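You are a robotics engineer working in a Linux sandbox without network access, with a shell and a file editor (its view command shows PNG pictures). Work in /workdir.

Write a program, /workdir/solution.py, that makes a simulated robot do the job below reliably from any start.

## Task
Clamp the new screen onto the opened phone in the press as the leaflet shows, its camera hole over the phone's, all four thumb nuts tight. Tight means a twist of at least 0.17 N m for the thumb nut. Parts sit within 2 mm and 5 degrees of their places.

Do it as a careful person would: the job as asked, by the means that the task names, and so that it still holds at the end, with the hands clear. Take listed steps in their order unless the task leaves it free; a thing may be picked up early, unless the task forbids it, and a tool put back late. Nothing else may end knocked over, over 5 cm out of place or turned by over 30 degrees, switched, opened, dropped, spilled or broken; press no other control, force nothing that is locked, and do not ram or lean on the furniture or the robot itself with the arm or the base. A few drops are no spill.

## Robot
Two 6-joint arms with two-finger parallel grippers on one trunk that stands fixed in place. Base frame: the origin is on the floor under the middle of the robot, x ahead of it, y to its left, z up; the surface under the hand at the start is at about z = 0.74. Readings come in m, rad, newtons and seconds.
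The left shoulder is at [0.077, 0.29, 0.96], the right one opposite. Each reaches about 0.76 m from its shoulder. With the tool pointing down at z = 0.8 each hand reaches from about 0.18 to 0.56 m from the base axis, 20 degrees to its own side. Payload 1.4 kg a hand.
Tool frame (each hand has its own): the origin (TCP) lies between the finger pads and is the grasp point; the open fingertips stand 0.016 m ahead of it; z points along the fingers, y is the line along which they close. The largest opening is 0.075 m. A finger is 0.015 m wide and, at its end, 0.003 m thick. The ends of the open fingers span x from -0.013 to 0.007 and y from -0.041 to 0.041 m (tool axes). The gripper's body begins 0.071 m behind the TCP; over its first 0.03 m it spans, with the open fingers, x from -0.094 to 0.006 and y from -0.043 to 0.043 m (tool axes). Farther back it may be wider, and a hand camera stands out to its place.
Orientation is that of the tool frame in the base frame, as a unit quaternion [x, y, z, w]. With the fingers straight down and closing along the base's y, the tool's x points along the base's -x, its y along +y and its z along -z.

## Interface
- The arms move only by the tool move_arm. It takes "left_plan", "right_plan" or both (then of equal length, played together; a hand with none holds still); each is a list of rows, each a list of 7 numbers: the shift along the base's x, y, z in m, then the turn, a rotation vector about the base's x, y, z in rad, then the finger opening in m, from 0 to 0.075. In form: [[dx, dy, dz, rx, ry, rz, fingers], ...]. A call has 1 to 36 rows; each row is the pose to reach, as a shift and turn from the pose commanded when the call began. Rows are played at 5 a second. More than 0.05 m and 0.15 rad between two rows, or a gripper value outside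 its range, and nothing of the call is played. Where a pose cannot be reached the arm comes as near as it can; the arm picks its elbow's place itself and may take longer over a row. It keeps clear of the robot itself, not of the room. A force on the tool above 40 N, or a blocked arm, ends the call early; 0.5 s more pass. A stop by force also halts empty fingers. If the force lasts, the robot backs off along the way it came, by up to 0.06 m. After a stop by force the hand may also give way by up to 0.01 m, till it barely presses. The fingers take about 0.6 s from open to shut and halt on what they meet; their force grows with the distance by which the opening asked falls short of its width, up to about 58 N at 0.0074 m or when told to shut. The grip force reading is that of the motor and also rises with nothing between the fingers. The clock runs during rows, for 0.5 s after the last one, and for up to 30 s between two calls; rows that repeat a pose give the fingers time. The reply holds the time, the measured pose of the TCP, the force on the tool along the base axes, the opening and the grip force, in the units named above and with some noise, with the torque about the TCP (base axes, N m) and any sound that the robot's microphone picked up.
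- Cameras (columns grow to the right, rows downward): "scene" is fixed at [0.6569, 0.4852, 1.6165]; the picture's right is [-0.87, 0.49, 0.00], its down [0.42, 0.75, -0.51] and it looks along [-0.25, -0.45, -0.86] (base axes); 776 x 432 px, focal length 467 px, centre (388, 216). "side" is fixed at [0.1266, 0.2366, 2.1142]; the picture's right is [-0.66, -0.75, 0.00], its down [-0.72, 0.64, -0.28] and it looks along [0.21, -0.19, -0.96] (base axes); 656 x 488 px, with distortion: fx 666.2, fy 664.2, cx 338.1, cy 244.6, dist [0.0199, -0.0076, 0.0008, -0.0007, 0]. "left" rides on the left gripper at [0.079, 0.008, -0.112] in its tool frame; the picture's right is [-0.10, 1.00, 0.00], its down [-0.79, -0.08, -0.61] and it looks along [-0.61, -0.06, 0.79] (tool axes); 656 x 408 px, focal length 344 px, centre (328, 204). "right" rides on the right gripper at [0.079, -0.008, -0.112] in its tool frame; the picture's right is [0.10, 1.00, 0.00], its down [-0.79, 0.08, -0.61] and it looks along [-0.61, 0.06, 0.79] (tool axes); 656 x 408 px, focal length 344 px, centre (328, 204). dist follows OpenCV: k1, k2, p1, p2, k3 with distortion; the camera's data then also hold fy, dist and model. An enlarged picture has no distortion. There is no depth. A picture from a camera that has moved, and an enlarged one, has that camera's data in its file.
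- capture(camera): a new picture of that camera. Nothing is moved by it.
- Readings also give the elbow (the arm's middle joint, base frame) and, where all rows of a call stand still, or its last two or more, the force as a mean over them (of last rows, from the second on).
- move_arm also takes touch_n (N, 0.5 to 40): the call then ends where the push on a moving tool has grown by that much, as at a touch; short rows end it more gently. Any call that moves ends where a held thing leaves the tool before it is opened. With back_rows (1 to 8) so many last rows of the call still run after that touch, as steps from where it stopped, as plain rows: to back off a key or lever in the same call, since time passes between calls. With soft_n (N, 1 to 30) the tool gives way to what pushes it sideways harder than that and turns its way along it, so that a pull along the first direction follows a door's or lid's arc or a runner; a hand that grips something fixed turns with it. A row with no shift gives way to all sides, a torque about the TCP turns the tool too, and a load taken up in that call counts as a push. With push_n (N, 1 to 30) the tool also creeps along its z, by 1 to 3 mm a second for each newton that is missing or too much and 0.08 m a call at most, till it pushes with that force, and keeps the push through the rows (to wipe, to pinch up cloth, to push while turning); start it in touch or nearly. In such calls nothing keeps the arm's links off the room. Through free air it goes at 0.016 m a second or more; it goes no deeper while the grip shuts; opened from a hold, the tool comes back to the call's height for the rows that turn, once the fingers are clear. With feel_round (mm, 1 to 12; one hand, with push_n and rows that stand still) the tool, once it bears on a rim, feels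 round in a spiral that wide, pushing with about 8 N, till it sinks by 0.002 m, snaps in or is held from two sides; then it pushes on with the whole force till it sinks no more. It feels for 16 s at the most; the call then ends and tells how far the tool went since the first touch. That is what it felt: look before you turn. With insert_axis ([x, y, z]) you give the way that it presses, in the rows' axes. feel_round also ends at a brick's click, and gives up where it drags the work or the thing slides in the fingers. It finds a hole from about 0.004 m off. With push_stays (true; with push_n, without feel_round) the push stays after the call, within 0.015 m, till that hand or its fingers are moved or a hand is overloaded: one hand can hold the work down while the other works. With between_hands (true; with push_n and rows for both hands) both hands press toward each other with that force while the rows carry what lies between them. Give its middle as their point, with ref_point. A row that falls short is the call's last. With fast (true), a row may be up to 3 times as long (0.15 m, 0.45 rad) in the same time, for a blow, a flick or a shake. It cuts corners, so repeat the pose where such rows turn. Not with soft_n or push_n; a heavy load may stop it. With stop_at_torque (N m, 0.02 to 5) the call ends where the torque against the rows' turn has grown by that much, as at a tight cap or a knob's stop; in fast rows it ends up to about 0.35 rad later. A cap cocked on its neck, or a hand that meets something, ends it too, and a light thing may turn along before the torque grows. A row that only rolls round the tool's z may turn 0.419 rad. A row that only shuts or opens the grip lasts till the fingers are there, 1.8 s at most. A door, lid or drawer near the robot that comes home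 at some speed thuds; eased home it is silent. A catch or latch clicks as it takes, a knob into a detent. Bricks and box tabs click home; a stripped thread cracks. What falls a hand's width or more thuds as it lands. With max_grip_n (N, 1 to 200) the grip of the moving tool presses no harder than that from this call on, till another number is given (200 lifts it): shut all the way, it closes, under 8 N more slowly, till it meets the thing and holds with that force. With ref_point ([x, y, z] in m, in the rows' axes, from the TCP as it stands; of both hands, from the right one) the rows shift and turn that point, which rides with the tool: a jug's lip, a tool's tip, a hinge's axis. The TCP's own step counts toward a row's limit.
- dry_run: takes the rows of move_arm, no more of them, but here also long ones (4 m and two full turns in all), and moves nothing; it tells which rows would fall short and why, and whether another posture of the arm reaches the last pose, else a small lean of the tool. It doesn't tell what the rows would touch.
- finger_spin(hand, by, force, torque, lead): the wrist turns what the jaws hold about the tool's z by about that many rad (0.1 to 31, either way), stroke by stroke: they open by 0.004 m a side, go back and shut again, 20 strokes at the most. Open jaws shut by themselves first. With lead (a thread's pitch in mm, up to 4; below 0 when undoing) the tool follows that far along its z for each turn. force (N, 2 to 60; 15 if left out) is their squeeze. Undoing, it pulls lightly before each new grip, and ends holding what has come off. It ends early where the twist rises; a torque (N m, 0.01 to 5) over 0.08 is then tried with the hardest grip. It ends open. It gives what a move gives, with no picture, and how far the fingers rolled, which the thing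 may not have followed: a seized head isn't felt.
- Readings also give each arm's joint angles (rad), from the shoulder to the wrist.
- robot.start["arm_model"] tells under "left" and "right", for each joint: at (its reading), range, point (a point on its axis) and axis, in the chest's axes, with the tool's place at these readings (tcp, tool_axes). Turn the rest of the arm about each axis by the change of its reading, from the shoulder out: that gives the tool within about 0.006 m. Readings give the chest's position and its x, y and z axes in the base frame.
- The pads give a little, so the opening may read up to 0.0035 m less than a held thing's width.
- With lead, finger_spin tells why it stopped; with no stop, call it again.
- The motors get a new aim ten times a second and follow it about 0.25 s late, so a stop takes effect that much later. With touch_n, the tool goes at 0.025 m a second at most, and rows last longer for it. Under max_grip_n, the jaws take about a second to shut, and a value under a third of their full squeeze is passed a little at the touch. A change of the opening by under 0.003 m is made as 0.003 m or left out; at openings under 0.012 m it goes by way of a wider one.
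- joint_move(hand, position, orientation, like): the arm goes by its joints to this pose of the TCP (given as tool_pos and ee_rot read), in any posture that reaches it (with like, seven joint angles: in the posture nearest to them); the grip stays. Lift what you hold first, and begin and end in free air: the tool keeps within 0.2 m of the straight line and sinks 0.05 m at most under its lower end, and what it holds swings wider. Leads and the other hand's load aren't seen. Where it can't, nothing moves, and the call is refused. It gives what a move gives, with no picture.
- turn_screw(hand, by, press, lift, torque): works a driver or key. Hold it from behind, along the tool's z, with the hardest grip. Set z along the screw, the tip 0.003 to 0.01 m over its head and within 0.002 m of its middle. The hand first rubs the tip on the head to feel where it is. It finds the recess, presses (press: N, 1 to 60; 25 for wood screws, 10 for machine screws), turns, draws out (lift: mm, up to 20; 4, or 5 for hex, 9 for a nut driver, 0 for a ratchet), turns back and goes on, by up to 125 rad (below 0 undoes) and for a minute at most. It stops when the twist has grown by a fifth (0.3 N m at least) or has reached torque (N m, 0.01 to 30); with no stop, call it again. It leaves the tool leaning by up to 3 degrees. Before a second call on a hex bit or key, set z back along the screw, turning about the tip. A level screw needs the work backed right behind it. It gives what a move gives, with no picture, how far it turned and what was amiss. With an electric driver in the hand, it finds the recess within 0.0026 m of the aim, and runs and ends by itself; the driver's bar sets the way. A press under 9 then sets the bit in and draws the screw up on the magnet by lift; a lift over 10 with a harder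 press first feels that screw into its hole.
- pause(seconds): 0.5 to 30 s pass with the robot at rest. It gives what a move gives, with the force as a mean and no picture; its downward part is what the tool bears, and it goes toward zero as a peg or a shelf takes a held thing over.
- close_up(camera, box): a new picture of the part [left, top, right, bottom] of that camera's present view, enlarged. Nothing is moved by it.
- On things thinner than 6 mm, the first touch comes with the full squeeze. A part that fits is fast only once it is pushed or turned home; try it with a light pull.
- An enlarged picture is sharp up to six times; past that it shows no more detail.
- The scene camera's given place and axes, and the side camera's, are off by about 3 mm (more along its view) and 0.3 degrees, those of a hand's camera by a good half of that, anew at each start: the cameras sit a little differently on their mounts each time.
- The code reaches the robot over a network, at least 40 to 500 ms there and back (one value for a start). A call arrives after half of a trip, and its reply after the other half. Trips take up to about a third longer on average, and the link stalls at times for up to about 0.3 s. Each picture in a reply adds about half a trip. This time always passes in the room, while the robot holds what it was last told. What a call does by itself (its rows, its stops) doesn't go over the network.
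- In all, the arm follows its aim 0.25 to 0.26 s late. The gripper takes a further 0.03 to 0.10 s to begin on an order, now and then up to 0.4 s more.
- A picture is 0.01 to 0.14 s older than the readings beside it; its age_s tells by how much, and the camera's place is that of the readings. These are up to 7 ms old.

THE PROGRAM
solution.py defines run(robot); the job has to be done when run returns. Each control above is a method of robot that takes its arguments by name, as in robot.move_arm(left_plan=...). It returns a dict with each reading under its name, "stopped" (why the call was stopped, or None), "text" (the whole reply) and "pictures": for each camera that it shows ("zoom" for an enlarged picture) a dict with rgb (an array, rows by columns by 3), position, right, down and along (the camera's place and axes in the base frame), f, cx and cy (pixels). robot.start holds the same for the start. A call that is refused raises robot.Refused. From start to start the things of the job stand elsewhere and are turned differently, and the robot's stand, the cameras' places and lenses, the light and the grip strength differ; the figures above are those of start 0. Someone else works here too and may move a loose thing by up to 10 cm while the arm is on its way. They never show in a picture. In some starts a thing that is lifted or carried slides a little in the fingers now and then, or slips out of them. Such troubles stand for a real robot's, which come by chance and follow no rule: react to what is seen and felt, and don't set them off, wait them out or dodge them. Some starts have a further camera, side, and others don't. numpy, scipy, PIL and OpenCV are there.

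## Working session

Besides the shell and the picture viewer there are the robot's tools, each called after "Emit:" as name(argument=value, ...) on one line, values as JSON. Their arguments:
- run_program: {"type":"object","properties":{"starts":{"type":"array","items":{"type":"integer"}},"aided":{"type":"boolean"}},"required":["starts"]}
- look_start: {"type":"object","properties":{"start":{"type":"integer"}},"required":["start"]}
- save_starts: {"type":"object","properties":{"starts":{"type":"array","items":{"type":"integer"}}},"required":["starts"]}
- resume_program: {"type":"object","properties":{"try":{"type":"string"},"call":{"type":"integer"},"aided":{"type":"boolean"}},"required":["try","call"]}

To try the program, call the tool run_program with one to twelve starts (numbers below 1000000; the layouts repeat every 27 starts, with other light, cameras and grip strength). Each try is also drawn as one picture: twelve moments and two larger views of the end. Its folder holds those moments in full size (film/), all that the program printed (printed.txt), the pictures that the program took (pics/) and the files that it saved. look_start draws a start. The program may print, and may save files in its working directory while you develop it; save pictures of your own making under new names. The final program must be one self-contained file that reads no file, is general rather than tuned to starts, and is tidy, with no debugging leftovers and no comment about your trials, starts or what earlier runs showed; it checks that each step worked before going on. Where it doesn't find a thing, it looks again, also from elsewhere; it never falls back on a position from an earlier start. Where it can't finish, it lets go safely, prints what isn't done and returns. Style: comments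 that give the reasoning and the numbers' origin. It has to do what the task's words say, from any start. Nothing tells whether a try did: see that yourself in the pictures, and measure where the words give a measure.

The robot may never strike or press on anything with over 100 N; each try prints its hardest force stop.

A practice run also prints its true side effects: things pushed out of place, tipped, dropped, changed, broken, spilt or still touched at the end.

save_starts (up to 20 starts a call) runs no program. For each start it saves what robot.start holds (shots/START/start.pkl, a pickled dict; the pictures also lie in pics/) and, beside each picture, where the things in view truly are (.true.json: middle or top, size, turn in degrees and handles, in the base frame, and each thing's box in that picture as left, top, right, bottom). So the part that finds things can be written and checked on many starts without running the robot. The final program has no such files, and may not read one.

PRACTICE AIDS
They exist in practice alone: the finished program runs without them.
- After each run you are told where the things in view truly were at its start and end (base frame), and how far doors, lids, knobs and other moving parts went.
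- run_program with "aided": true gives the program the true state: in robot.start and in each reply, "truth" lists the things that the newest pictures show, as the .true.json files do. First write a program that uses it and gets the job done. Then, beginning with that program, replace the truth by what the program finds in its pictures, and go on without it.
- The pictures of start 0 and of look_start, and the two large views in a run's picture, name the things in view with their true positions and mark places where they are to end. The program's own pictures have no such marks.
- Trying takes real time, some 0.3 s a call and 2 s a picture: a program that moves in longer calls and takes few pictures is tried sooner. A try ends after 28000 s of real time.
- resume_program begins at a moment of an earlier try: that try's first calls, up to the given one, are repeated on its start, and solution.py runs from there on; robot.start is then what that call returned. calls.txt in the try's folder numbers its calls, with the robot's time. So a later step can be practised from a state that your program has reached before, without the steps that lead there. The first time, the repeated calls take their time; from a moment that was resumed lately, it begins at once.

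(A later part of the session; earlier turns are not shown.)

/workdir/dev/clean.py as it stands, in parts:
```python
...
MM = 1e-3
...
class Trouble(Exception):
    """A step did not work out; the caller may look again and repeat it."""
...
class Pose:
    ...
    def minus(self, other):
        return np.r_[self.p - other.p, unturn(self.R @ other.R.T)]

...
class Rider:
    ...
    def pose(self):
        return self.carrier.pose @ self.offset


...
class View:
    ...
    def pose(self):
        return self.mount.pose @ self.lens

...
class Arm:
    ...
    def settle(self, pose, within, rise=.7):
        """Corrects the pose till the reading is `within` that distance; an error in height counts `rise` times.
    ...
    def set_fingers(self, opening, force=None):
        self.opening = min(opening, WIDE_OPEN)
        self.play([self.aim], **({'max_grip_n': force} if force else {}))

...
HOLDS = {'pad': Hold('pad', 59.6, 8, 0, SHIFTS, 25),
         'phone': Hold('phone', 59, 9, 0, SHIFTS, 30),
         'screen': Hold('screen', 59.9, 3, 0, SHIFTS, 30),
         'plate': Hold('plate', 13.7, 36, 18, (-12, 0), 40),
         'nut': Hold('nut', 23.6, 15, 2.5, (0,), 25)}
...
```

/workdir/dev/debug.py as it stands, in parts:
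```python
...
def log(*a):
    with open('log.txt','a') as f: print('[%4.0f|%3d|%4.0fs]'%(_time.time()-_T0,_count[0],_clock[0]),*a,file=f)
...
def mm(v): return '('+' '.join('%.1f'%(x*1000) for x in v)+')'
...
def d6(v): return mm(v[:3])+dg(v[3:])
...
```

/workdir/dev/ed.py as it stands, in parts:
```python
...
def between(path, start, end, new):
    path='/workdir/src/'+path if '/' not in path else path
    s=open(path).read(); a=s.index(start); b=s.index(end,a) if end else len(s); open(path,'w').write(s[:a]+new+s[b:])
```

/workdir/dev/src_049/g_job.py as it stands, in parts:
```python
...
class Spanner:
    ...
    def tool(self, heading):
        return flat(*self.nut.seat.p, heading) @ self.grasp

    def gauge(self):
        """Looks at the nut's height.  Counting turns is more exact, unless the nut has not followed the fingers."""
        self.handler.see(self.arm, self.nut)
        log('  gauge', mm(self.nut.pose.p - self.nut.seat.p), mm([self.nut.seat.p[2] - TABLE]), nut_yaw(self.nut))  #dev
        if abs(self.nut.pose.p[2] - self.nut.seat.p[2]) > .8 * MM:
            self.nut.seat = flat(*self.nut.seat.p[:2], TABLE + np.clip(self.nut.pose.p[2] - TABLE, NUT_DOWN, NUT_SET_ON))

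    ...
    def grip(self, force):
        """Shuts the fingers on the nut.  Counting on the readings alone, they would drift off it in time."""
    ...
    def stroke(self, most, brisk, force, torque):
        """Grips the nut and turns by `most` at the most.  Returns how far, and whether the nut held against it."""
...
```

```bash
cd /workdir; grep -n -v "^.*\] look\|  rub\|  gauge" runs/049_start126/log.txt | cut -c1-260 | sed -n 1,110p
```

```text
1:[   6|  2|   0s] find scene bed 0.99/1.68s (561.1 -110.6 0.0)y-0.0 t0.0
2:[  10|  3|   0s] find scene parts tray 0.98/1.65s (0.72/1.24s) (543.6 -328.0 -0.1)y11.7 t0.1
3:[  18|  7|   0s] find scene phone tray 0.71/1.22s 0.72/1.23s 0.65/1.05s 0.64/1.04s
4:[  26| 11|   0s] find scene screen 0.47/0.83p 0.47/0.83p 0.60/0.88p 0.46/0.69p
5:[  36| 15|   0s] find scene phone 0.28/0.44f 0.26/0.37p 0.41/0.70f 0.47/0.73f
6:[  39| 16|   0s] find scene plate 0.98/1.85f (560.0 -288.7 4.1)y11.8 t0.1
7:[  41| 17|   0s] find scene pad 0.98/1.71f (582.5 -393.8 3.6)y11.8 t0.1
8:[  47| 21|   0s] find scene nut 0.89/1.62s 0.89/1.60s 0.88/1.59s 0.89/1.59s (449.9 -268.5 3.9)y-0.1 t0.0 (470.9 -370.5 4.1)y-0.2 t0.0 (460.5 -319.5 4.0)y-0.1 t0.0 (481.4 -421.4 4.2)y-0.4 t0.0
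9:[  62| 27|  18s] find scene bed 0.99/1.71s (561.2 -110.6 0.0)y-0.0 t0.0
10:[  65| 28|  18s] find scene parts tray 0.98/1.67s (0.72/1.24s) (543.6 -328.3 -0.1)y11.7 t0.1
11:[  74| 32|  18s] find scene phone tray 0.72/1.24s 0.74/1.29s 0.72/1.12s 0.74/1.29s
12:[  76| 33|  18s] find scene screen 0.92/1.67p (0.51/0.85p) (510.1 99.9 7.9)y-166.0 t0.4
13:[  89| 37|  18s] find scene phone 0.20/0.37p 0.43/0.65p 0.54/0.74p 0.82/1.32f (545.5 75.4 2.6)y9.6 t0.8
14:[  92| 38|  18s] find scene plate 0.98/1.83f (559.9 -289.1 4.3)y11.8 t0.2
15:[  94| 39|  18s] find scene pad 0.98/1.71f (582.4 -394.3 3.8)y11.7 t0.1
16:[ 103| 43|  18s] find scene nut 0.88/1.57s 0.90/1.59s 0.89/1.57s 0.90/1.60s (460.3 -319.7 4.0)y-0.0 t0.0 (449.9 -268.7 3.9)y-0.1 t0.0 (481.4 -421.7 4.2)y-0.4 t0.0 (470.8 -370.8 4.1)y-0.2 t0.0
17:[ 103| 43|  18s] scout ['phone tray']
19:[ 120| 51|  29s] find scene phone tray 0.72/1.24s 0.74/1.29s 0.72/1.13s 0.74/1.29s
20:[ 130| 56|  29s] find left phone tray 0.79/1.24s (0.54/0.86s) 0.79/1.23s (0.53/0.84s) 0.07/0.08s 0.00/0.03s
21:[ 130| 56|  29s] scout ['phone tray']
23:[ 150| 65|  40s] find scene phone tray 0.72/1.24s 0.72/1.12s 0.49/0.91s 0.51/0.93s
24:[ 159| 70|  40s] find right phone tray 0.63/1.00s 0.53/0.90s 0.61/1.01s 0.42/0.62s
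25:[ 159| 70|  40s] scout ['phone tray']
27:[ 182| 79|  52s] find scene phone tray 0.72/1.24s 0.74/1.29s 0.72/1.13s 0.74/1.30s
28:[ 192| 84|  52s] find left phone tray 0.77/1.11s (0.74/1.11s) 0.53/0.87s 0.25/0.38s 0.28/0.43s
29:[ 192| 84|  52s] scout ['phone tray']
31:[ 213| 93|  63s] find scene phone tray 0.72/1.24s 0.72/1.13s 0.54/0.98s 0.54/0.98s
32:[ 223| 98|  63s] find right phone tray 0.70/1.02s 0.57/0.89s 0.89/1.46s (0.77/1.28s) 0.00/0.01s (540.7 123.5 -0.0)y5.6 t0.0
33:[ 223| 98|  63s] stock screen (510.1 99.4 8.1)y-165.8 t0.5 phone (545.5 75.4 2.6)y9.6 t0.8 plate (560.0 -288.9 4.2)y11.6 t0.4 pad (582.4 -394.3 3.8)y11.7 t0.1 nut (460.2 -319.7 4.0)y-0.0 t0.0 nut (449.9 -268.8 3.9)y-0.1 t0.0 nut (481.5 -422.0 4.2)y-0.4 t0.0
34:[ 223| 98|  63s] ERRORS bed 1,-1,-0 | par 1,-1,-0 | !!scr 3,7,0 | pho 1,-2,4 | pla -0,-0,-0 | pad 0,0,-0 | nut 0,-0,0 | nut -0,-0,-0 | nut 0,-0,-0 | nut -0,-0,0 | !!pho -2,452,-6 missing []
35:[ 223| 98|  63s] STEP sighting in the left hand
36:[ 225| 99|  63s] calibrate left (-0.7 -2.1 0.7)(-0.1 0.0 0.2)
39:[ 244|106|  80s] DUMP sighting_in_the_left_hand
40:[ 244|106|  80s] STEP sighting in the right hand
41:[ 245|107|  80s] calibrate right (1.5 -1.0 1.1)(-0.1 0.0 0.1)
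44:[ 266|114|  97s] DUMP sighting_in_the_right_hand
45:[ 266|114|  97s] STEP laying in the pad
46:[ 267|114|  97s] plan pad r lean 24 along   0 hd   12 c 0.3 o68 -> (0.56 -0.11   -0) c 0.1 o72
50:[ 287|125| 110s]   over (-1.3 -0.5 -0.6)(0.1 0.1 -0.1)
51:[ 298|130| 117s]   closed (57.2) (-0.0 -1.2 -1.0)(-0.1 0.2 0.1) [-0.7 -0.5  2.9]
53:[ 305|133| 120s]   grip (0.2 0.2 0.9)(-0.2 0.0 0.0)
56:[ 329|142| 132s]   hover (-0.2 -0.9 -0.7)(-0.2 -0.1 -0.2)
63:[ 370|161| 150s]   end (-0.2 -0.9 0.1)(0.0 -0.1 -0.0) (0.3 -0.0 0.2 0.0) [1.2 0.  4.7] [([0.56, -0.111, 0.758], 0.0, 0, [0.754, 0.762])]
65:[ 378|165| 155s]   placed (-0.2 -0.5 -0.0)(0.0 0.0 0.1)
66:[ 378|165| 155s] DUMP laying_in_the_pad
67:[ 378|165| 155s] STEP laying in the phone
68:[ 379|165| 155s] TROUBLE
69:[ 379|165| 155s] PRINT Trouble in laying in the phone: no arm can bring the screen to its place.
70:[ 395|171| 166s] find scene bed 0.99/1.74s (561.2 -110.6 0.0)y-0.0 t0.0
71:[ 397|172| 166s] find scene parts tray 0.98/1.67s (0.72/1.24s) (543.6 -328.4 -0.1)y11.7 t0.1
72:[ 405|176| 166s] find scene phone tray 0.72/1.23s 0.72/1.14s 0.74/1.29s 0.74/1.29s
73:[ 407|177| 166s] find scene screen 0.92/1.69p (0.53/0.89p) (509.9 99.7 8.0)y-166.1 t0.4
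74:[ 416|181| 166s] find scene phone 0.26/0.47p 0.71/1.21f 0.46/0.69f 0.29/0.57f
75:[ 419|182| 166s] find scene plate 0.98/1.83f (559.9 -289.2 4.3)y11.8 t0.2
76:[ 426|186| 166s] find scene nut 0.88/1.58s 0.90/1.59s 0.89/1.57s 0.89/1.59s (460.4 -319.8 4.0)y-0.1 t0.0 (449.8 -268.7 3.9)y-0.1 t0.0 (470.9 -370.8 4.1)y-0.3 t0.0 (481.5 -421.8 4.2)y-0.4 t0.0
77:[ 426|186| 166s] stock screen (509.9 99.7 8.0)y-166.1 t0.4 plate (559.9 -289.2 4.3)y11.8 t0.2 nut (460.4 -319.8 4.0)y-0.1 t0.0 nut (449.8 -268.7 3.9)y-0.1 t0.0 nut (470.9 -370.8 4.1)y-0.3 t0.0 nut (481.5 -421.8 4.2)y-0.4 t0.0 phone (545.7 76.8 4.2)y8.6 t0.7
78:[ 426|186| 166s] ERRORS bed 1,-1,-0 | pad 0,0,-0 | par 0,1,-0 | !!scr 3,7,-0 | pla -0,-1,-0 | nut 0,-0,-0 | nut -0,-0,0 | nut -0,-0,-0 | nut 0,-0,-0 | pho 2,-1,3 | !!pho -3,454,-6 missing []
79:[ 426|186| 166s] STEP laying in the phone
80:[ 427|186| 166s] TROUBLE
81:[ 427|186| 166s] PRINT Trouble in laying in the phone: no arm can bring the screen to its place.
82:[ 434|190| 175s] find scene bed 0.99/1.74s (561.2 -110.6 0.0)y-0.0 t0.0
83:[ 437|191| 175s] find scene parts tray 0.98/1.67s (0.72/1.24s) (543.6 -328.3 -0.1)y11.7 t0.1
84:[ 445|195| 175s] find scene phone tray 0.72/1.23s 0.72/1.24s 0.74/1.30s 0.74/1.31s
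85:[ 447|196| 175s] find scene screen 0.92/1.70p (0.53/0.89p) (509.9 99.7 8.0)y-166.1 t0.4
86:[ 456|199| 175s] find scene phone 0.22/0.40p 0.38/0.56p 0.98/1.84f (546.6 81.4 1.0)y5.7 t0.3
87:[ 458|200| 175s] find scene plate 0.98/1.83f (559.9 -289.2 4.3)y11.8 t0.2
88:[ 465|204| 175s] find scene nut 0.87/1.57s 0.91/1.60s 0.89/1.57s 0.88/1.58s (460.4 -319.8 4.0)y0.0 t0.0 (449.9 -268.7 3.9)y-0.1 t0.0 (470.9 -370.8 4.1)y-0.3 t0.0 (481.4 -421.7 4.2)y-0.5 t0.0
89:[ 465|204| 175s] stock screen (509.9 99.7 8.0)y-166.1 t0.4 phone (546.6 81.4 1.0)y5.7 t0.3 plate (559.9 -289.2 4.3)y11.8 t0.2 nut (460.4 -319.8 4.0)y0.0 t0.0 nut (449.9 -268.7 3.9)y-0.1 t0.0 nut (470.9 -370.8 4.1)y-0.3 t0.0 nut (481.4 -421.7 4.2)y-0.5 t0.0
90:[ 465|204| 175s] ERRORS bed 1,-1,-0 | pad 0,0,-0 | par 0,1,-0 | !!scr 3,7,-0 | pho 2,4,-0 | pla -0,-1,-0 | nut 0,-0,0 | nut -0,-0,-0 | nut -0,-0,-0 | nut 0,-0,-0 | !!pho -3,454,-6 missing []
91:[ 465|204| 175s] STEP laying in the phone
92:[ 467|204| 175s] plan screen l lean 16 along  -0 hd   14 c 0.1 o72 -> (0.36 0.00   80) c 0.0 o72
96:[ 491|216| 197s]   over (0.5 0.4 0.1)(-0.0 0.1 0.1)
97:[ 499|219| 202s]   closed (59.0) (0.5 -0.3 -1.1)(-0.1 -0.1 0.0) [-0.4  0.6  3.8]
99:[ 506|222| 205s]   grip (-0.3 -0.1 0.1)(0.3 -0.0 0.2)
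101:[ 552|236| 229s] find scene bed 0.99/1.74s (561.2 -110.6 0.0)y-0.0 t0.0
102:[ 554|237| 229s] find scene parts tray 0.98/1.67s (0.72/1.25s) (543.6 -328.4 -0.1)y11.7 t0.1
103:[ 563|241| 229s] find scene phone tray 0.72/1.23s 0.74/1.30s 0.72/1.24s 0.74/1.31s
104:[ 581|245| 229s] find scene screen 0.93/1.50p (0.99/1.85f) 0.93/1.48p (0.99/1.84f) 0.38/0.52p 0.56/0.81p
105:[ 585|246| 229s] find scene phone 0.99/1.87f (546.8 83.3 0.6)y4.7 t0.4
106:[ 588|247| 229s] find scene plate 0.98/1.83f (559.9 -289.2 4.3)y11.8 t0.2
107:[ 596|251| 229s] find scene nut 0.88/1.58s 0.90/1.60s 0.89/1.57s 0.87/1.58s (460.3 -319.7 4.0)y-0.1 t0.0 (449.8 -268.7 3.9)y-0.1 t0.0 (470.9 -370.8 4.1)y-0.3 t0.0 (481.4 -421.7 4.2)y-0.5 t0.0
108:[ 596|251| 229s] scout ['screen']
110:[ 623|259| 245s] find scene screen 0.89/1.37p (0.99/1.90f) 0.93/1.47p (0.99/1.88f) 0.39/0.54l 0.57/0.82p
111:[ 628|261| 245s] find left screen 0.99/1.74p (0.51/0.79p) (361.9 3.0 -4.5)y79.9 t0.6
112:[ 628|261| 245s] stock phone (546.5 81.3 0.7)y4.8 t0.4 plate (559.9 -289.2 4.3)y11.8 t0.2 nut (460.3 -319.7 4.0)y-0.1 t0.0 nut (449.8 -268.7 3.9)y-0.1 t0.0 nut (470.9 -370.8 4.1)y-0.3 t0.0 nut (481.4 -421.7 4.2)y-0.5 t0.0 screen (361.9 3.0 -4.5)y79.9 t0.6
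113:[ 628|261| 245s] ERRORS bed 1,-1,-0 | pad 0,0,-0 | par 0,1,-0 | pho 2,3,-0 | pla -0,-1,-0 | nut 0,-0,-0 | nut -0,-0,0 | nut -0,-0,0 | nut 0,-0,-0 | pho 1,3,-0 | scr 2,3,-0 missing []
114:[ 629|261| 245s] plan phone r lean 32 along -36 hd    5 c 0.4 o71 -> (0.56 -0.11   -0) c 0.2 o67
118:[ 653|272| 272s]   over (0.1 -0.8 -0.0)(0.0 -0.1 0.1)
119:[ 657|275| 277s]   closed (59.3) (-0.1 0.5 -1.3)(-0.0 0.2 0.1) [-0.6  0.1  4.2]
121:[ 663|278| 280s]   grip (0.7 0.1 0.9)(-0.0 -0.1 -0.3)
124:[ 681|287| 290s]   hover (-0.5 0.3 -0.6)(0.0 0.3 -0.0)
131:[ 718|306| 309s]   end (-0.1 -0.1 0.2)(0.2 0.1 0.2) (0.2 0.2 0.1 0.4) [-0.4  0.9  1.9] [([0.56, -0.11, 0.767], 0.0, 0, [0.762, 0.771])]
133:[ 726|310| 313s]   placed (0.2 -0.1 0.1)(-0.0 0.0 0.2)
134:[ 726|310| 313s] DUMP laying_in_the_phone
135:[ 726|310| 313s] STEP laying in the screen
136:[ 728|310| 313s] plan screen r lean 24 along   0 hd   80 c 0.0 o72 -> (0.56 -0.11   -0) c 0.2 o72
140:[ 745|321| 328s]   over (0.2 0.4 0.5)(0.2 -0.0 0.0)
141:[ 749|324| 332s]   closed (59.0) (0.7 0.4 0.4)(0.2 -0.2 -0.0) [ 0.2 -0.2  4.6]
143:[ 754|327| 335s]   grip (1.2 0.1 0.6)(0.1 -0.5 0.1)
146:[ 774|335| 346s]   hover (-1.4 -0.5 -0.5)(0.0 0.3 -0.1)
153:[ 815|354| 363s]   end (-0.1 -0.4 0.1)(0.2 0.0 -0.1) (0.2 0.1 -0.0 0.3) [-1.2  0.5  2.8] [([0.56, -0.11, 0.772], 0.0, 0, [0.771, 0.774])]
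155:[ 822|358| 368s]   placed (-0.1 -0.4 0.1)(0.0 -0.0 -0.0)
156:[ 822|358| 368s] DUMP laying_in_the_screen
157:[ 822|358| 368s] STEP laying in the plate
158:[ 823|358| 368s] plan plate r lean 24 along   0 hd   12 c 0.0 o26 -> (0.56 -0.11   -0) c 0.2 o26
162:[ 837|367| 380s]   over (-0.3 -1.1 0.1)(0.0 -0.0 -0.1)
163:[ 843|370| 385s]   closed (13.8) (0.2 -0.4 0.5)(0.1 0.1 -0.0) [ 0.1 -0.7 -0.5]
165:[ 849|373| 388s]   grip (-0.1 -0.0 0.1)(0.3 -0.0 -0.1)
170:[ 890|404| 416s]   hover (0.0 -0.7 0.0)(-0.0 -0.1 -0.2)
174:[ 917|419| 430s]   end (1.4 -0.5 0.0)(-0.0 -0.9 0.0) (1.0 -1.0 1.1 -1.1) [-1.6  1.   2.6] [([0.561, -0.11, 0.792], 0.0, 0, [0.773, 0.81])]
```

```bash
cd /workdir; grep -n -B28 -A12 "do not close on a nut" runs/049_start71/log.txt | cut -c1-260; echo; grep -n -B12 -A14 "does not show" runs/049_start37/log.txt | cut -c1-260
```

```text
245-[1422|550| 872s] look l  all 0.89/0.57 surp (1.0 -0.6 0.9)(0.1 0.0 -0.1) err (3.0 4.1 -1.9)(3.2 0.9 -2.3) bed:0.72 scree:0.91 plate:0.98 *nut:0.88 nut:0.78  3.0s
246-[1422|550| 872s]   gauge (0.0 -0.1 -0.0) (47.6) T 155.0 0.787
247-[1433|552| 878s]   stroke 88 True (1.5 -0.3 2.4)(0.4 -0.2 0.2) end (1.3 -0.4 2.0)(-0.3 -0.7 0.0) (22.7) 14.8 [-2.7  0.  -0.7] [-6. 10.  5.] T 66.0 0.787
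248-[1505|570| 919s] look l  all 0.71/0.52 surp (-0.5 0.7 -0.8)(0.1 -0.1 -0.0) err (3.7 4.4 -4.5)(2.8 -0.2 -1.9) bed:0.69 parts:0.50 scree:0.73 plate:0.74 *nut:0.94 nut:0.82  2.5s
249-[1505|570| 919s]   gauge (-0.1 -0.2 0.0) (46.3) T 16.0 0.786
250-[1505|570| 919s] DUMP running_down_nut_1
251-[1505|570| 919s] STEP running down nut 2
252-[1505|570| 919s] strokes right lean 28 (96.0 -40.0)
253-[1521|574| 935s] look r  all 0.94/0.65 surp (1.1 5.0 -0.6)(1.4 0.3 -0.4) err (-6.5 9.5 1.8)(2.5 -2.5 1.4) bed:0.93 parts:0.52 scree:0.96 plate:0.98 *nut:0.93 nut:0.81  3.0s
254-[1521|574| 935s]   gauge (0.0 -0.2 -0.1) (52.0) T -74.0 0.792
255-[1527|577| 940s] look r  all 0.92/0.57 surp (0.6 -0.4 1.9)(-0.4 -0.2 0.0) err (-1.9 8.8 7.5)(1.7 -4.0 1.7) pad:0.36 bed:0.93 parts:0.91 phone:0.70 scree:0.99 plate:0.98 nut:0.62 *nut:0.87 nut:0.82 nut:0.88  3.0s
256-[1527|577| 940s]   gauge (0.1 0.1 0.3) (52.0) T -74.0 0.792
257-[1533|580| 945s] look r  all 0.88/0.58 surp (2.1 -4.4 -5.0)(-0.2 -1.7 -0.3) err (-2.6 7.0 3.6)(2.3 -4.8 1.4) bed:0.97 phone:0.64 scree:0.76 plate:0.97 nut:0.87 *nut:0.88 nut:0.85 nut:0.89  2.9s
258-[1533|580| 945s]   gauge (-0.0 0.1 0.2) (52.0) T -74.0 0.792
259-[1538|583| 949s] look r  all 0.78/0.54 surp (-0.7 0.3 -2.4)(0.2 0.1 -0.2) err (-3.2 7.3 1.4)(2.6 -4.6 1.2) bed:0.86 phone:0.64 scree:0.59 plate:0.82 nut:0.81 *nut:0.95 nut:0.89  2.7s
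260-[1538|583| 949s]   gauge (-0.1 -0.1 0.1) (52.0) T -74.0 0.792
261-[1554|588| 958s]   stroke 136 True (1.3 -0.5 -3.4)(-0.2 0.1 0.3) end (-2.8 0.2 -4.5)(0.1 0.4 0.0) (23.0) 11.4 [0.5 0.8 0.4] [0. 5. 2.] T 155.0 0.791
262-[1578|593| 974s]   MISSED (7.5) (-2.0 -0.2 -2.8)(0.0 0.9 0.4) (9.5 3.8 12.1)(1.5 -2.1 -0.3)
263-[1587|596| 977s] look r  all 0.84/0.57 surp (1.4 -2.1 2.4)(-0.0 -0.3 -0.2) err (-2.0 4.9 4.2)(2.4 -5.0 1.1) bed:0.97 phone:0.38 scree:0.62 plate:0.97 nut:0.86 *nut:0.96 nut:0.90  4.7s
264-[1587|596| 977s]   gauge (-0.1 -0.0 0.3) (51.2) T 20.0 0.791
265-[1613|605| 989s]   MISSED (8.1) (13.5 0.8 10.7)(0.6 -3.1 -0.2) (-10.8 -1.5 -1.4)(-0.5 2.6 -0.5)
266-[1622|608| 992s] look r  all 0.84/0.57 surp (4.7 1.3 0.5)(0.1 -0.6 -0.0) err (2.8 6.4 4.5)(2.5 -5.6 1.1) bed:0.96 phone:0.16 scree:0.64 plate:0.97 nut:0.83 *nut:0.96 nut:0.83 nut:0.91  5.0s
267-[1622|608| 992s]   gauge (0.0 -0.0 0.4) (51.2) T 24.0 0.791
268-[1649|617|1004s]   MISSED (7.9) (16.5 3.4 10.9)(1.2 -3.3 -0.1) (-10.4 -1.4 -1.3)(-0.1 2.7 -0.3)
269-[1659|620|1007s] look r  all 0.83/0.56 surp (1.6 -1.1 0.7)(0.2 -0.2 -0.2) err (4.4 5.2 5.3)(2.7 -5.7 0.9) bed:0.95 phone:0.17 scree:0.61 plate:0.97 nut:0.82 *nut:0.96 nut:0.33 nut:0.87  5.0s
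270-[1659|620|1007s]   gauge (-0.0 0.0 0.4) (51.2) T 25.0 0.791
271-[1686|629|1020s]   MISSED (8.1) (18.3 1.5 10.4)(0.6 -3.3 -0.5) (-10.2 -1.2 0.8)(-0.9 2.4 -0.1)
272-[1690|630|1021s] TROUBLE
273:[1690|630|1021s] PRINT Trouble in running down nut 2: the fingers do not close on a nut.
274-[1712|637|1035s] find scene bed 0.96/1.55s (561.1 -8.4 0.0)y-0.0 t0.0
275-[1713|638|1035s] is_seated nut True 0.93
276-[1715|639|1035s] find scene parts tray 0.97/1.63s (0.71/1.20s) (553.2 -214.2 -0.0)y1.3 t0.0
277-[1718|640|1035s] find scene phone tray 0.97/1.62s (0.70/1.15s) (521.3 243.0 -0.1)y17.0 t0.1
278-[1718|640|1035s] stock
279-[1718|640|1035s] ERRORS bed ? | pad 1,2,-0 | pho 1,2,-0 | scr 2,2,-0 | pla 1,3,-0 | nut 2,2,0 | nut 1,2,0 | nut 1,2,0 | nut 2,2,0 | !!par 34,-456,-16 | pho 2,1,0 missing []
280-[1718|640|1035s] STEP running down nut 2
281-[1718|640|1035s] strokes right lean 32 (96.0 -40.0)
282-[1726|643|1046s] look r  all 0.94/0.62 surp (0.0 1.2 -1.4)(0.1 0.3 -0.1) err (-6.2 10.1 0.9)(2.4 -2.3 1.4) scree:0.98 plate:0.98 *nut:0.92 nut:0.71 bed:0.90 parts:0.61  2.6s
283-[1726|643|1046s]   gauge (0.0 0.0 0.1) (51.2) T 26.0 0.791
284-[1734|648|1054s] look r  all 0.91/0.56 surp (-0.4 -0.3 2.2)(-0.1 0.0 0.3) err (-2.9 8.4 8.5)(1.6 -3.9 1.9) pad:0.37 scree:0.99 plate:0.98 nut:0.76 *nut:0.88 nut:0.84 nut:0.86 bed:0.89 parts:0.91 phone:0.83  2.7s
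285-[1734|648|1054s]   gauge (-0.0 0.1 0.3) (51.2) T 26.0 0.791

85-[ 565|190| 288s] look r  all 0.94/0.71 surp (-0.0 0.5 -0.7)(-0.1 -0.2 0.1) err (1.8 -13.6 -4.3)(1.8 1.5 -2.0) pad:0.88 bed:0.92 parts:0.89 phone:0.91 LOAD 0.91/0.83 (0.0 -0.0 -0.0)(0.0 0.1 -0.0) 5.2s
86-[ 576|194| 293s] look r  all 0.95/0.70 surp (0.7 -1.7 0.5)(-0.0 0.0 -0.2) err (2.6 -15.4 -3.7)(1.8 1.5 -2.2) pad:0.88 bed:0.93 parts:0.90 phone:0.90 LOAD 0.91/0.83 (-0.0 0.0 0.0)(-0.0 -0.0 0.0) 5.0s
87-[ 576|194| 293s]   end (0.2 0.0 0.3)(0.5 0.1 -0.0) (0.5 0.2 0.0 0.6) [-0.9  0.1  3.1] [([0.51, -0.11, 0.767], 0.0, 0, [0.762, 0.771])]
88-[ 588|198| 300s] look r  all 0.98/0.78 surp (-0.1 -0.3 -0.3)(0.1 -0.0 -0.1) err (2.4 -15.5 -4.1)(1.9 1.5 -2.2) bed:0.93 parts:0.89 phone:0.91 phone:0.99  3.7s
89-[ 588|198| 300s]   placed (0.3 -0.1 0.1)(0.0 0.0 -0.0)
90-[ 588|198| 300s] DUMP laying_in_the_phone
91-[ 588|198| 300s] STEP laying in the screen
92-[ 589|198| 300s] plan screen r lean 16 along   0 hd   83 c 0.0 o72 -> (0.51 -0.12   -0) c 0.1 o72
93-[ 601|202| 310s] look r  all 0.99/0.89 surp (-5.3 -4.9 -0.2)(-0.6 0.6 -0.1) err (-0.4 -19.1 -2.4)(-0.3 1.9 -2.9) bed:0.83 phone:0.89 *scree:0.98  3.4s
94-[ 607|205| 314s] look r  all 0.02/0.02 surp (-0.0 0.0 0.0)(0.0 0.0 -0.0) err (-0.4 -18.9 -2.1)(-0.2 1.9 -2.9) phone:0.65 *scree:0.00  3.9s
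95-[ 611|207| 316s] look r W all 0.05/0.03 surp (-0.0 0.0 0.0)(0.0 0.0 0.0) err (-0.4 -18.9 -2.1)(-0.2 1.9 -2.9) phone:0.79 *scree:0.00  4.0s
96-[ 611|207| 316s] TROUBLE
97:[ 611|207| 316s] PRINT Trouble in laying in the screen: the right camera does not show the screen where it was.
98-[ 631|213| 328s] find scene bed 0.99/1.74s (513.6 -121.9 0.0)y-0.1 t0.0
99-[ 634|214| 328s] find scene parts tray 0.97/1.65s (0.74/1.22s) (512.4 -330.3 -0.1)y-0.1 t0.1
100-[ 645|218| 328s] find scene phone tray 0.98/1.48s (0.77/1.29s) 0.73/1.26s 0.73/1.26s 0.98/1.51s (0.77/1.29s) (526.6 88.2 -0.1)y-179.7 t0.3
101-[ 649|219| 328s] find scene screen 0.99/1.75p (0.38/0.62p) (295.7 65.7 3.4)y82.8 t0.7
102-[ 652|220| 328s] find scene plate 0.98/1.79f (538.4 -295.2 4.1)y-0.2 t0.2
103-[ 661|224| 328s] find scene nut 0.91/1.60s 0.90/1.59s 0.90/1.58s 0.92/1.58s (434.0 -252.9 3.8)y0.1 t0.0 (433.8 -304.9 3.9)y0.0 t0.0 (433.7 -356.9 4.0)y-0.2 t0.0 (433.5 -408.9 4.1)y0.3 t0.0
104-[ 661|224| 328s] stock screen (295.7 65.7 3.4)y82.8 t0.7 plate (538.4 -295.2 4.1)y-0.2 t0.2 nut (434.0 -252.9 3.8)y0.1 t0.0 nut (433.8 -304.9 3.9)y0.0 t0.0 nut (433.7 -356.9 4.0)y-0.2 t0.0 nut (433.5 -408.9 4.1)y0.3 t0.0
105-[ 661|224| 328s] ERRORS bed ? | !!pad 4,-12,-0 | !!pho 4,-12,-0 | !!par 2,-10,-0 | !!pho 17,408,0 | !!scr 7,-17,-0 | !!pla 3,-11,-0 | !!nut 3,-11,-0 | !!nut 3,-11,-0 | !!nut 3,-11,0 | !!nut 2,-11,0 missing []
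106-[ 661|224| 328s] STEP laying in the screen
107-[ 663|224| 328s] plan screen r lean 16 along   0 hd   83 c 0.0 o72 -> (0.51 -0.12   -0) c 0.1 o72
108-[ 674|227| 348s] look r  all 0.98/0.92 surp (-0.8 -2.1 -0.4)(-0.8 0.2 -0.1) err (0.2 -20.0 -3.0)(-0.9 2.2 -3.0) phone:0.89 *scree:0.98  4.2s
109-[ 680|230| 352s] look r  all 0.99/0.95 surp (-0.4 -0.4 -1.4)(-0.1 0.0 0.1) err (-0.1 -20.4 -4.3)(-0.9 2.3 -2.9) phone:0.58 *scree:0.99  3.5s
110-[ 686|233| 356s] look r  all 0.99/0.95 surp (-0.2 0.0 -0.1)(-0.0 0.0 0.0) err (-0.3 -20.4 -4.3)(-0.9 2.4 -2.8) phone:0.58 *scree:0.99  3.8s
111-[ 686|233| 356s]   over (0.7 -0.2 -1.6)(-0.1 -0.1 -0.1)
```

```bash
cd /workdir; sed -n 584,632p runs/049_start71/calls.txt | tr '\n' ';'; echo; ls runs/049_start71 | grep "^v5[89]\|^v6[0-3]"; cat dev/vv.py; python3 dev/vv.py 049 71:583 71:596 71:608 71:620
```

```text
584 951.2 s move_arm;585 952.5 s move_arm;586 953.5 s move_arm;587 955.7 s move_arm;588 958.5 s move_arm;589 961.8 s move_arm;590 964.2 s move_arm;591 966.9 s move_arm;592 970.3 s move_arm;593 973.7 s move_arm;594 975.3 s move_arm;595 976.7 s pause;596 977.0 s close_up;597 978.6 s move_arm;598 979.6 s move_arm;599 980.6 s move_arm;600 981.6 s move_arm;601 982.7 s move_arm;602 983.8 s move_arm;603 985.0 s move_arm;604 986.0 s move_arm;605 989.0 s move_arm;606 990.6 s move_arm;607 992.0 s pause;608 992.3 s close_up;609 993.8 s move_arm;610 994.8 s move_arm;611 995.9 s move_arm;612 996.9 s move_arm;613 997.9 s move_arm;614 999.0 s move_arm;615 1000.0 s move_arm;616 1001.0 s move_arm;617 1004.2 s move_arm;618 1005.9 s move_arm;619 1007.2 s pause;620 1007.6 s close_up;621 1009.1 s move_arm;622 1010.3 s move_arm;623 1011.5 s move_arm;624 1012.6 s move_arm;625 1013.6 s move_arm;626 1014.6 s move_arm;627 1015.6 s move_arm;628 1016.7 s move_arm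;629 1019.7 s move_arm;630 1021.4 s move_arm;631 1022.8 s pause;632 1024.1 s pause;
v580_look.jpg
v583_look.jpg
v596_look.jpg
v608_look.jpg
v620_look.jpg
v638_seated.jpg
import sys,glob,cv2,numpy as np
# vv.py batch start:call start:call ...
T=[]
for a in sys.argv[2:]:
    s,n=a.split(':'); f=glob.glob('/workdir/runs/%s_start%s/v*.jpg'%(sys.argv[1],s))
    p=min(f,key=lambda x:abs(int(x.split('/v')[-1].split('_')[0])-int(n))); im=cv2.resize(cv2.imread(p),(656,408)); cv2.putText(im,s+' '+p.split('/')[-1][:-4],(4,400),0,.5,(0,255,255),1); T.append(im)
if len(T)%2 and len(T)>1: T.append(T[0]*0)
cv2.imwrite('/workdir/dev/m.png',T[0] if len(T)==1 else np.vstack([np.hstack(T[i:i+2]) for i in range(0,len(T),2)]))
```

View /workdir/dev/m.png

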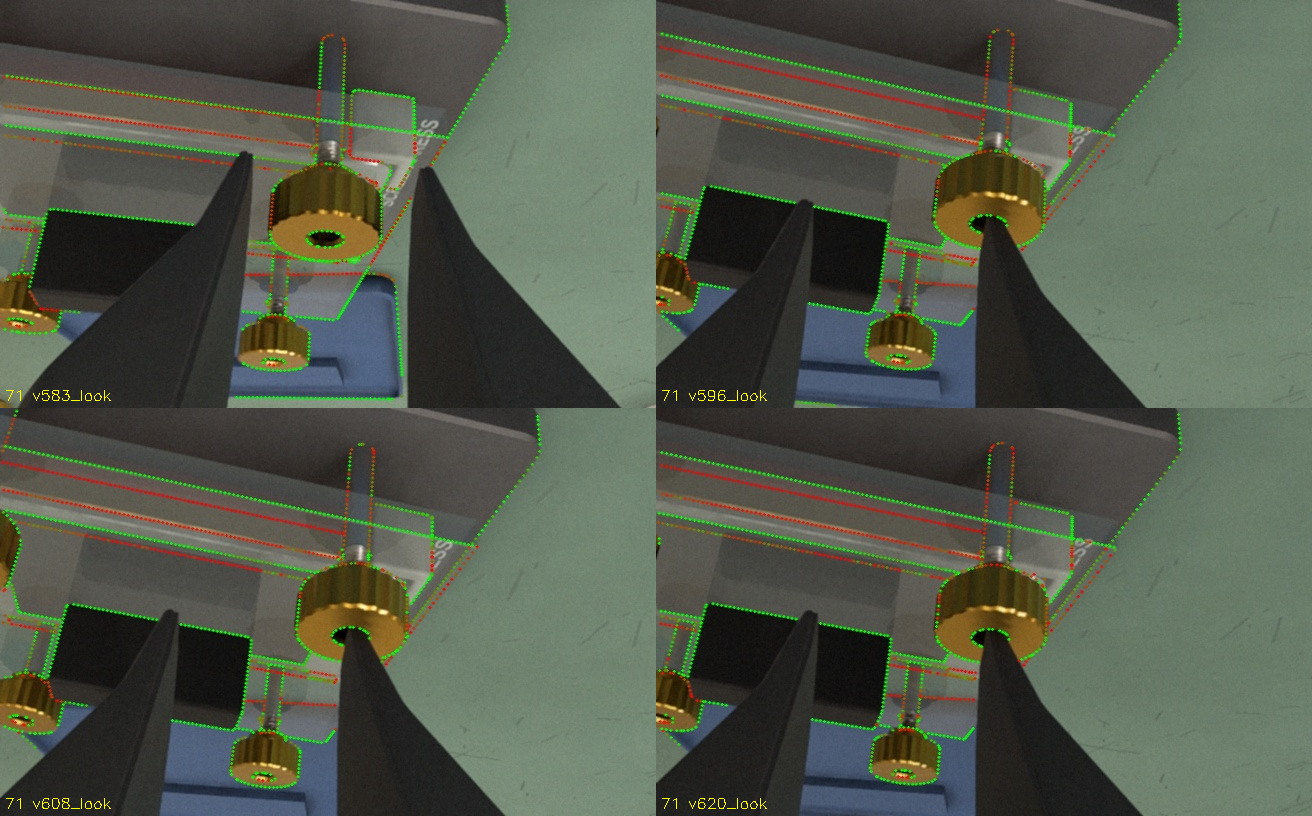

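```bash
cd /workdir; grep -c MISSED runs/0{39,41,42,49}_*/log.txt | grep -v ":0"; grep -h MISSED runs/0{39,41,42,49}_*/log.txt | cut -c1-200; python3 dev/vv.py 049 126:199 126:181; ls runs/049_start126 | head -40 | tr '\n' ' '; grep -n -B8 -A3 "does not show" runs/049_start126/log.txt runs/049_start92/log.txt | cut -c1-300
```

```text
runs/039_start12/log.txt:1
runs/049_start71/log.txt:4
[1971|995|1643s]   MISSED (0.0) (5.2 2.9 5.4)(0.3 -1.0 0.5) (1.5 4.8 1.7)(1.4 -0.6 0.8)
[1578|593| 974s]   MISSED (7.5) (-2.0 -0.2 -2.8)(0.0 0.9 0.4) (9.5 3.8 12.1)(1.5 -2.1 -0.3)
[1613|605| 989s]   MISSED (8.1) (13.5 0.8 10.7)(0.6 -3.1 -0.2) (-10.8 -1.5 -1.4)(-0.5 2.6 -0.5)
[1649|617|1004s]   MISSED (7.9) (16.5 3.4 10.9)(1.2 -3.3 -0.1) (-10.4 -1.4 -1.3)(-0.1 2.7 -0.3)
[1686|629|1020s]   MISSED (8.1) (18.3 1.5 10.4)(0.6 -3.3 -0.5) (-10.2 -1.2 0.8)(-0.9 2.4 -0.1)
calls.txt film film.png log.txt looks.pkl pics printed.txt solution.py state_1008.pkl state_1038.pkl state_106.pkl state_1062.pkl state_1086.pkl state_114.pkl state_165.pkl state_310.pkl state_358.pkl state_423.pkl state_463.pkl state_512.pkl state_570.pkl state_602.pkl state_691.pkl state_751.pkl state_823.pkl state_883.pkl state_920.pkl state_951.pkl state_979.pkl state_start.pkl v007_j_phonetray.jpg v011_j_screen.jpg v015_j_phone.jpg v016_j_plate.jpg v017_j_pad.jpg v032_j_phonetray.jpg v033_j_screen.jpg v037_j_phone.jpg v038_j_plate.jpg v039_j_pad.jpg runs/049_start126/log.txt-215-[1080|512| 532s]   placed (0.1 0.1 0.3)(-0.0 0.0 -0.0)
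runs/049_start126/log.txt-216-[1080|512| 532s] DUMP setting_on_nut_2
runs/049_start126/log.txt-217-[1080|512| 532s] STEP setting on nut 3
runs/049_start126/log.txt-218-[1081|512| 532s] plan nut r lean 28 along   0 hd  -15 c 0.0 o36 -> (0.60 -0.16   15) c 0.2 o36
runs/049_start126/log.txt-219-[1087|516| 538s] look r  all 0.96/0.62 surp (-0.7 0.7 0.4)(0.1 -0.1 0.1) err (-1.9 0.8 -0.9)(-0.5 0.8 -1.6) bed:0.87 parts:0.95 plate:0.75 nut:0.81 *nut:0.89 nut:0.88 scree:0.91  2.2s
runs/049_start126/log.txt-220-[1091|519| 541s] look r  all 0.59/0.41 surp (0.2 0.4 -0.0)(0.1 0.1 0.1) err (-1.3 1.5 -1.4)(-0.4 1.0 -1.5) parts:0.95 *nut:0.00 nut:0.89  2.1s
runs/049_start126/log.txt-221-[1093|521| 542s] look r W all 0.74/0.50 surp (-0.1 -0.3 -0.3)(-0.1 -0.1 -0.0) err (-1.5 1.2 -1.6)(-0.6 0.9 -1.6) bed:0.85 parts:0.96 *nut:0.00 nut:0.90  2.3s
runs/049_start126/log.txt-222-[1093|521| 542s] TROUBLE
runs/049_start126/log.txt:223:[1093|521| 542s] PRINT Trouble in setting on nut 3: the right camera does not show the nut where it was.
runs/049_start126/log.txt-224-[1104|527| 550s] find scene bed 0.99/1.63s (561.0 -110.6 0.0)y0.1 t0.0
runs/049_start126/log.txt-225-[1106|528| 550s] find scene parts tray 0.98/1.67s (0.72/1.25s) (543.6 -328.4 -0.1)y11.7 t0.1
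runs/049_start126/log.txt-226-[1111|532| 550s] find scene phone tray 0.72/1.24s 0.72/1.24s 0.72/1.26s 0.73/1.28s
--
runs/049_start92/log.txt-166-[ 941|356| 539s]   placed (0.2 0.1 0.4)(-0.0 0.0 0.0)
runs/049_start92/log.txt-167-[ 941|356| 539s] DUMP setting_on_nut_2
runs/049_start92/log.txt-168-[ 941|356| 539s] STEP setting on nut 3
runs/049_start92/log.txt-169-[ 942|356| 539s] plan nut r lean 28 along   0 hd    1 c 0.0 o36 -> (0.60 -0.11   15) c 0.4 o36
runs/049_start92/log.txt-170-[ 948|359| 545s] look r  all 0.95/0.61 surp (-0.3 0.0 0.9)(-0.0 -0.1 0.0) err (-7.3 -2.6 -0.2)(0.6 0.4 -1.7) bed:0.91 parts:0.95 scree:0.93 plate:0.93 nut:0.74 nut:0.87 *nut:0.89 nut:0.88  2.8s
runs/049_start92/log.txt-171-[ 953|362| 550s] look r  all 0.44/0.23 surp (0.0 0.0 0.0)(0.0 0.0 0.0) err (-6.7 -2.3 -0.7)(0.7 0.6 -1.8) parts:0.96 *nut:0.00  2.2s
runs/049_start92/log.txt-172-[ 956|364| 552s] look r W all 0.78/0.52 surp (0.3 0.6 -0.6)(-0.1 -0.1 -0.0) err (-6.4 -1.7 -1.2)(0.5 0.5 -1.8) bed:0.93 parts:0.96 scree:0.81 plate:0.59 nut:0.64 nut:0.84 *nut:0.00 nut:0.85  3.2s
runs/049_start92/log.txt-173-[ 956|364| 552s] TROUBLE
runs/049_start92/log.txt:174:[ 956|364| 552s] PRINT Trouble in setting on nut 3: the right camera does not show the nut where it was.
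runs/049_start92/log.txt-175-[ 968|370| 562s] find scene bed 0.99/1.65s (554.5 -62.1 0.0)y0.2 t0.0
runs/049_start92/log.txt-176-[ 971|371| 562s] find scene parts tray 0.98/1.69s (0.73/1.30s) (537.0 -262.8 -0.1)y1.0 t0.1
runs/049_start92/log.txt-177-[ 978|375| 562s] find scene phone tray 0.74/1.29s 0.81/1.36s (0.56/0.97s) 0.73/1.28s 0.82/1.37s (0.59/1.04s) (564.8 151.2 -0.2)y178.4 t0.2
```

View /workdir/dev/m.png

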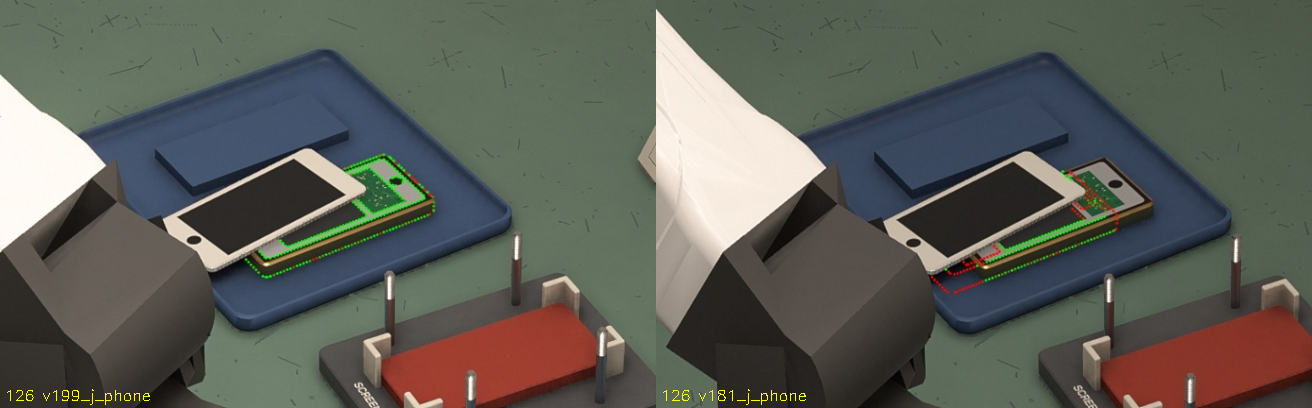

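```bash
cd /workdir; python3 - <<'E'
exec(open('/workdir/dev/ed.py').read())
between('src/g_job.py','    def grip(self, force):','    def stroke(self, most','''    def grip(self, force):
        """Shuts the fingers on the nut.  Counting on the readings alone, they would drift off it in time."""
        arm = self.arm
        if force > 30 or self.strokes % 6 == 0:
            self.gauge()
            arm.settle(self.tool(self.first), 2 * MM, rise=1)
        arm.set_fingers(0, force)
        if not HOLDS['nut'].fits(arm.width):
            log('  MISSED', mm([arm.width]), d6(arm.pose.minus(self.tool(self.first))))  #dev
            raise Trouble('the fingers did not close on a nut')

''')
E
cat dev/ed.py; sed -n '/def grip(self, force)/,/def leave/p' src/g_job.py
```

```text
def sub(path, old, new, count=1):
    path='/workdir/src/'+path if '/' not in path else path
    s=open(path).read(); assert s.count(old)>=1, (path, old); open(path,'w').write(s.replace(old,new,count))
def between(path, start, end, new):
    path='/workdir/src/'+path if '/' not in path else path
    s=open(path).read(); a=s.index(start); b=s.index(end,a) if end else len(s); open(path,'w').write(s[:a]+new+s[b:])
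    def grip(self, force):
        """Shuts the fingers on the nut.  Counting on the readings alone, they would drift off it in time."""
        arm = self.arm
        if force > 30 or self.strokes % 6 == 0:
            self.gauge()
            arm.settle(self.tool(self.first), 2 * MM, rise=1)
        arm.set_fingers(0, force)
        if not HOLDS['nut'].fits(arm.width):
            log('  MISSED', mm([arm.width]), d6(arm.pose.minus(self.tool(self.first))))  #dev
            raise Trouble('the fingers did not close on a nut')

    def stroke(self, most, brisk, force, torque):
        """Grips the nut and turns by `most` at the most.  Returns how far, and whether the nut held against it."""
        arm, nut = self.arm, self.nut
        if self.strokes:
            self.swing(self.first, True)
        self.grip(force)
        before = arm.pose.minus(self.tool(self.first))  #dev
        whole = self.swing(max(self.last, self.first - most), brisk, push=NO_PUSH, stop_at_torque=torque)
        angle, self.strokes = self.first - self.heading, self.strokes + 1
        if not brisk or not whole or self.strokes % 6 == 1: log('  stroke %.0f' % (angle / DEG), whole, d6(before), 'end', d6(arm.pose.minus(self.tool(self.heading))), mm([arm.width]), _robot[0][arm.hand + '_grip_force'], arm.force, arm.torque * 100, nut_yaw(nut))  #dev
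        if arm.width < HOLDS['nut'].width - 4.5 * MM:
            raise Trouble('the fingers slipped off a nut')
        nut.seat = nut.seat.raised(max(-PITCH * angle / (2 * np.pi), TABLE + NUT_DOWN - nut.seat.p[2]))
        arm.opening = STROKE_OPENING
        return angle, not whole or arm.torque[2] > .75 * torque       # weak fingers slip before the stop is reached

    def leave(self):
```

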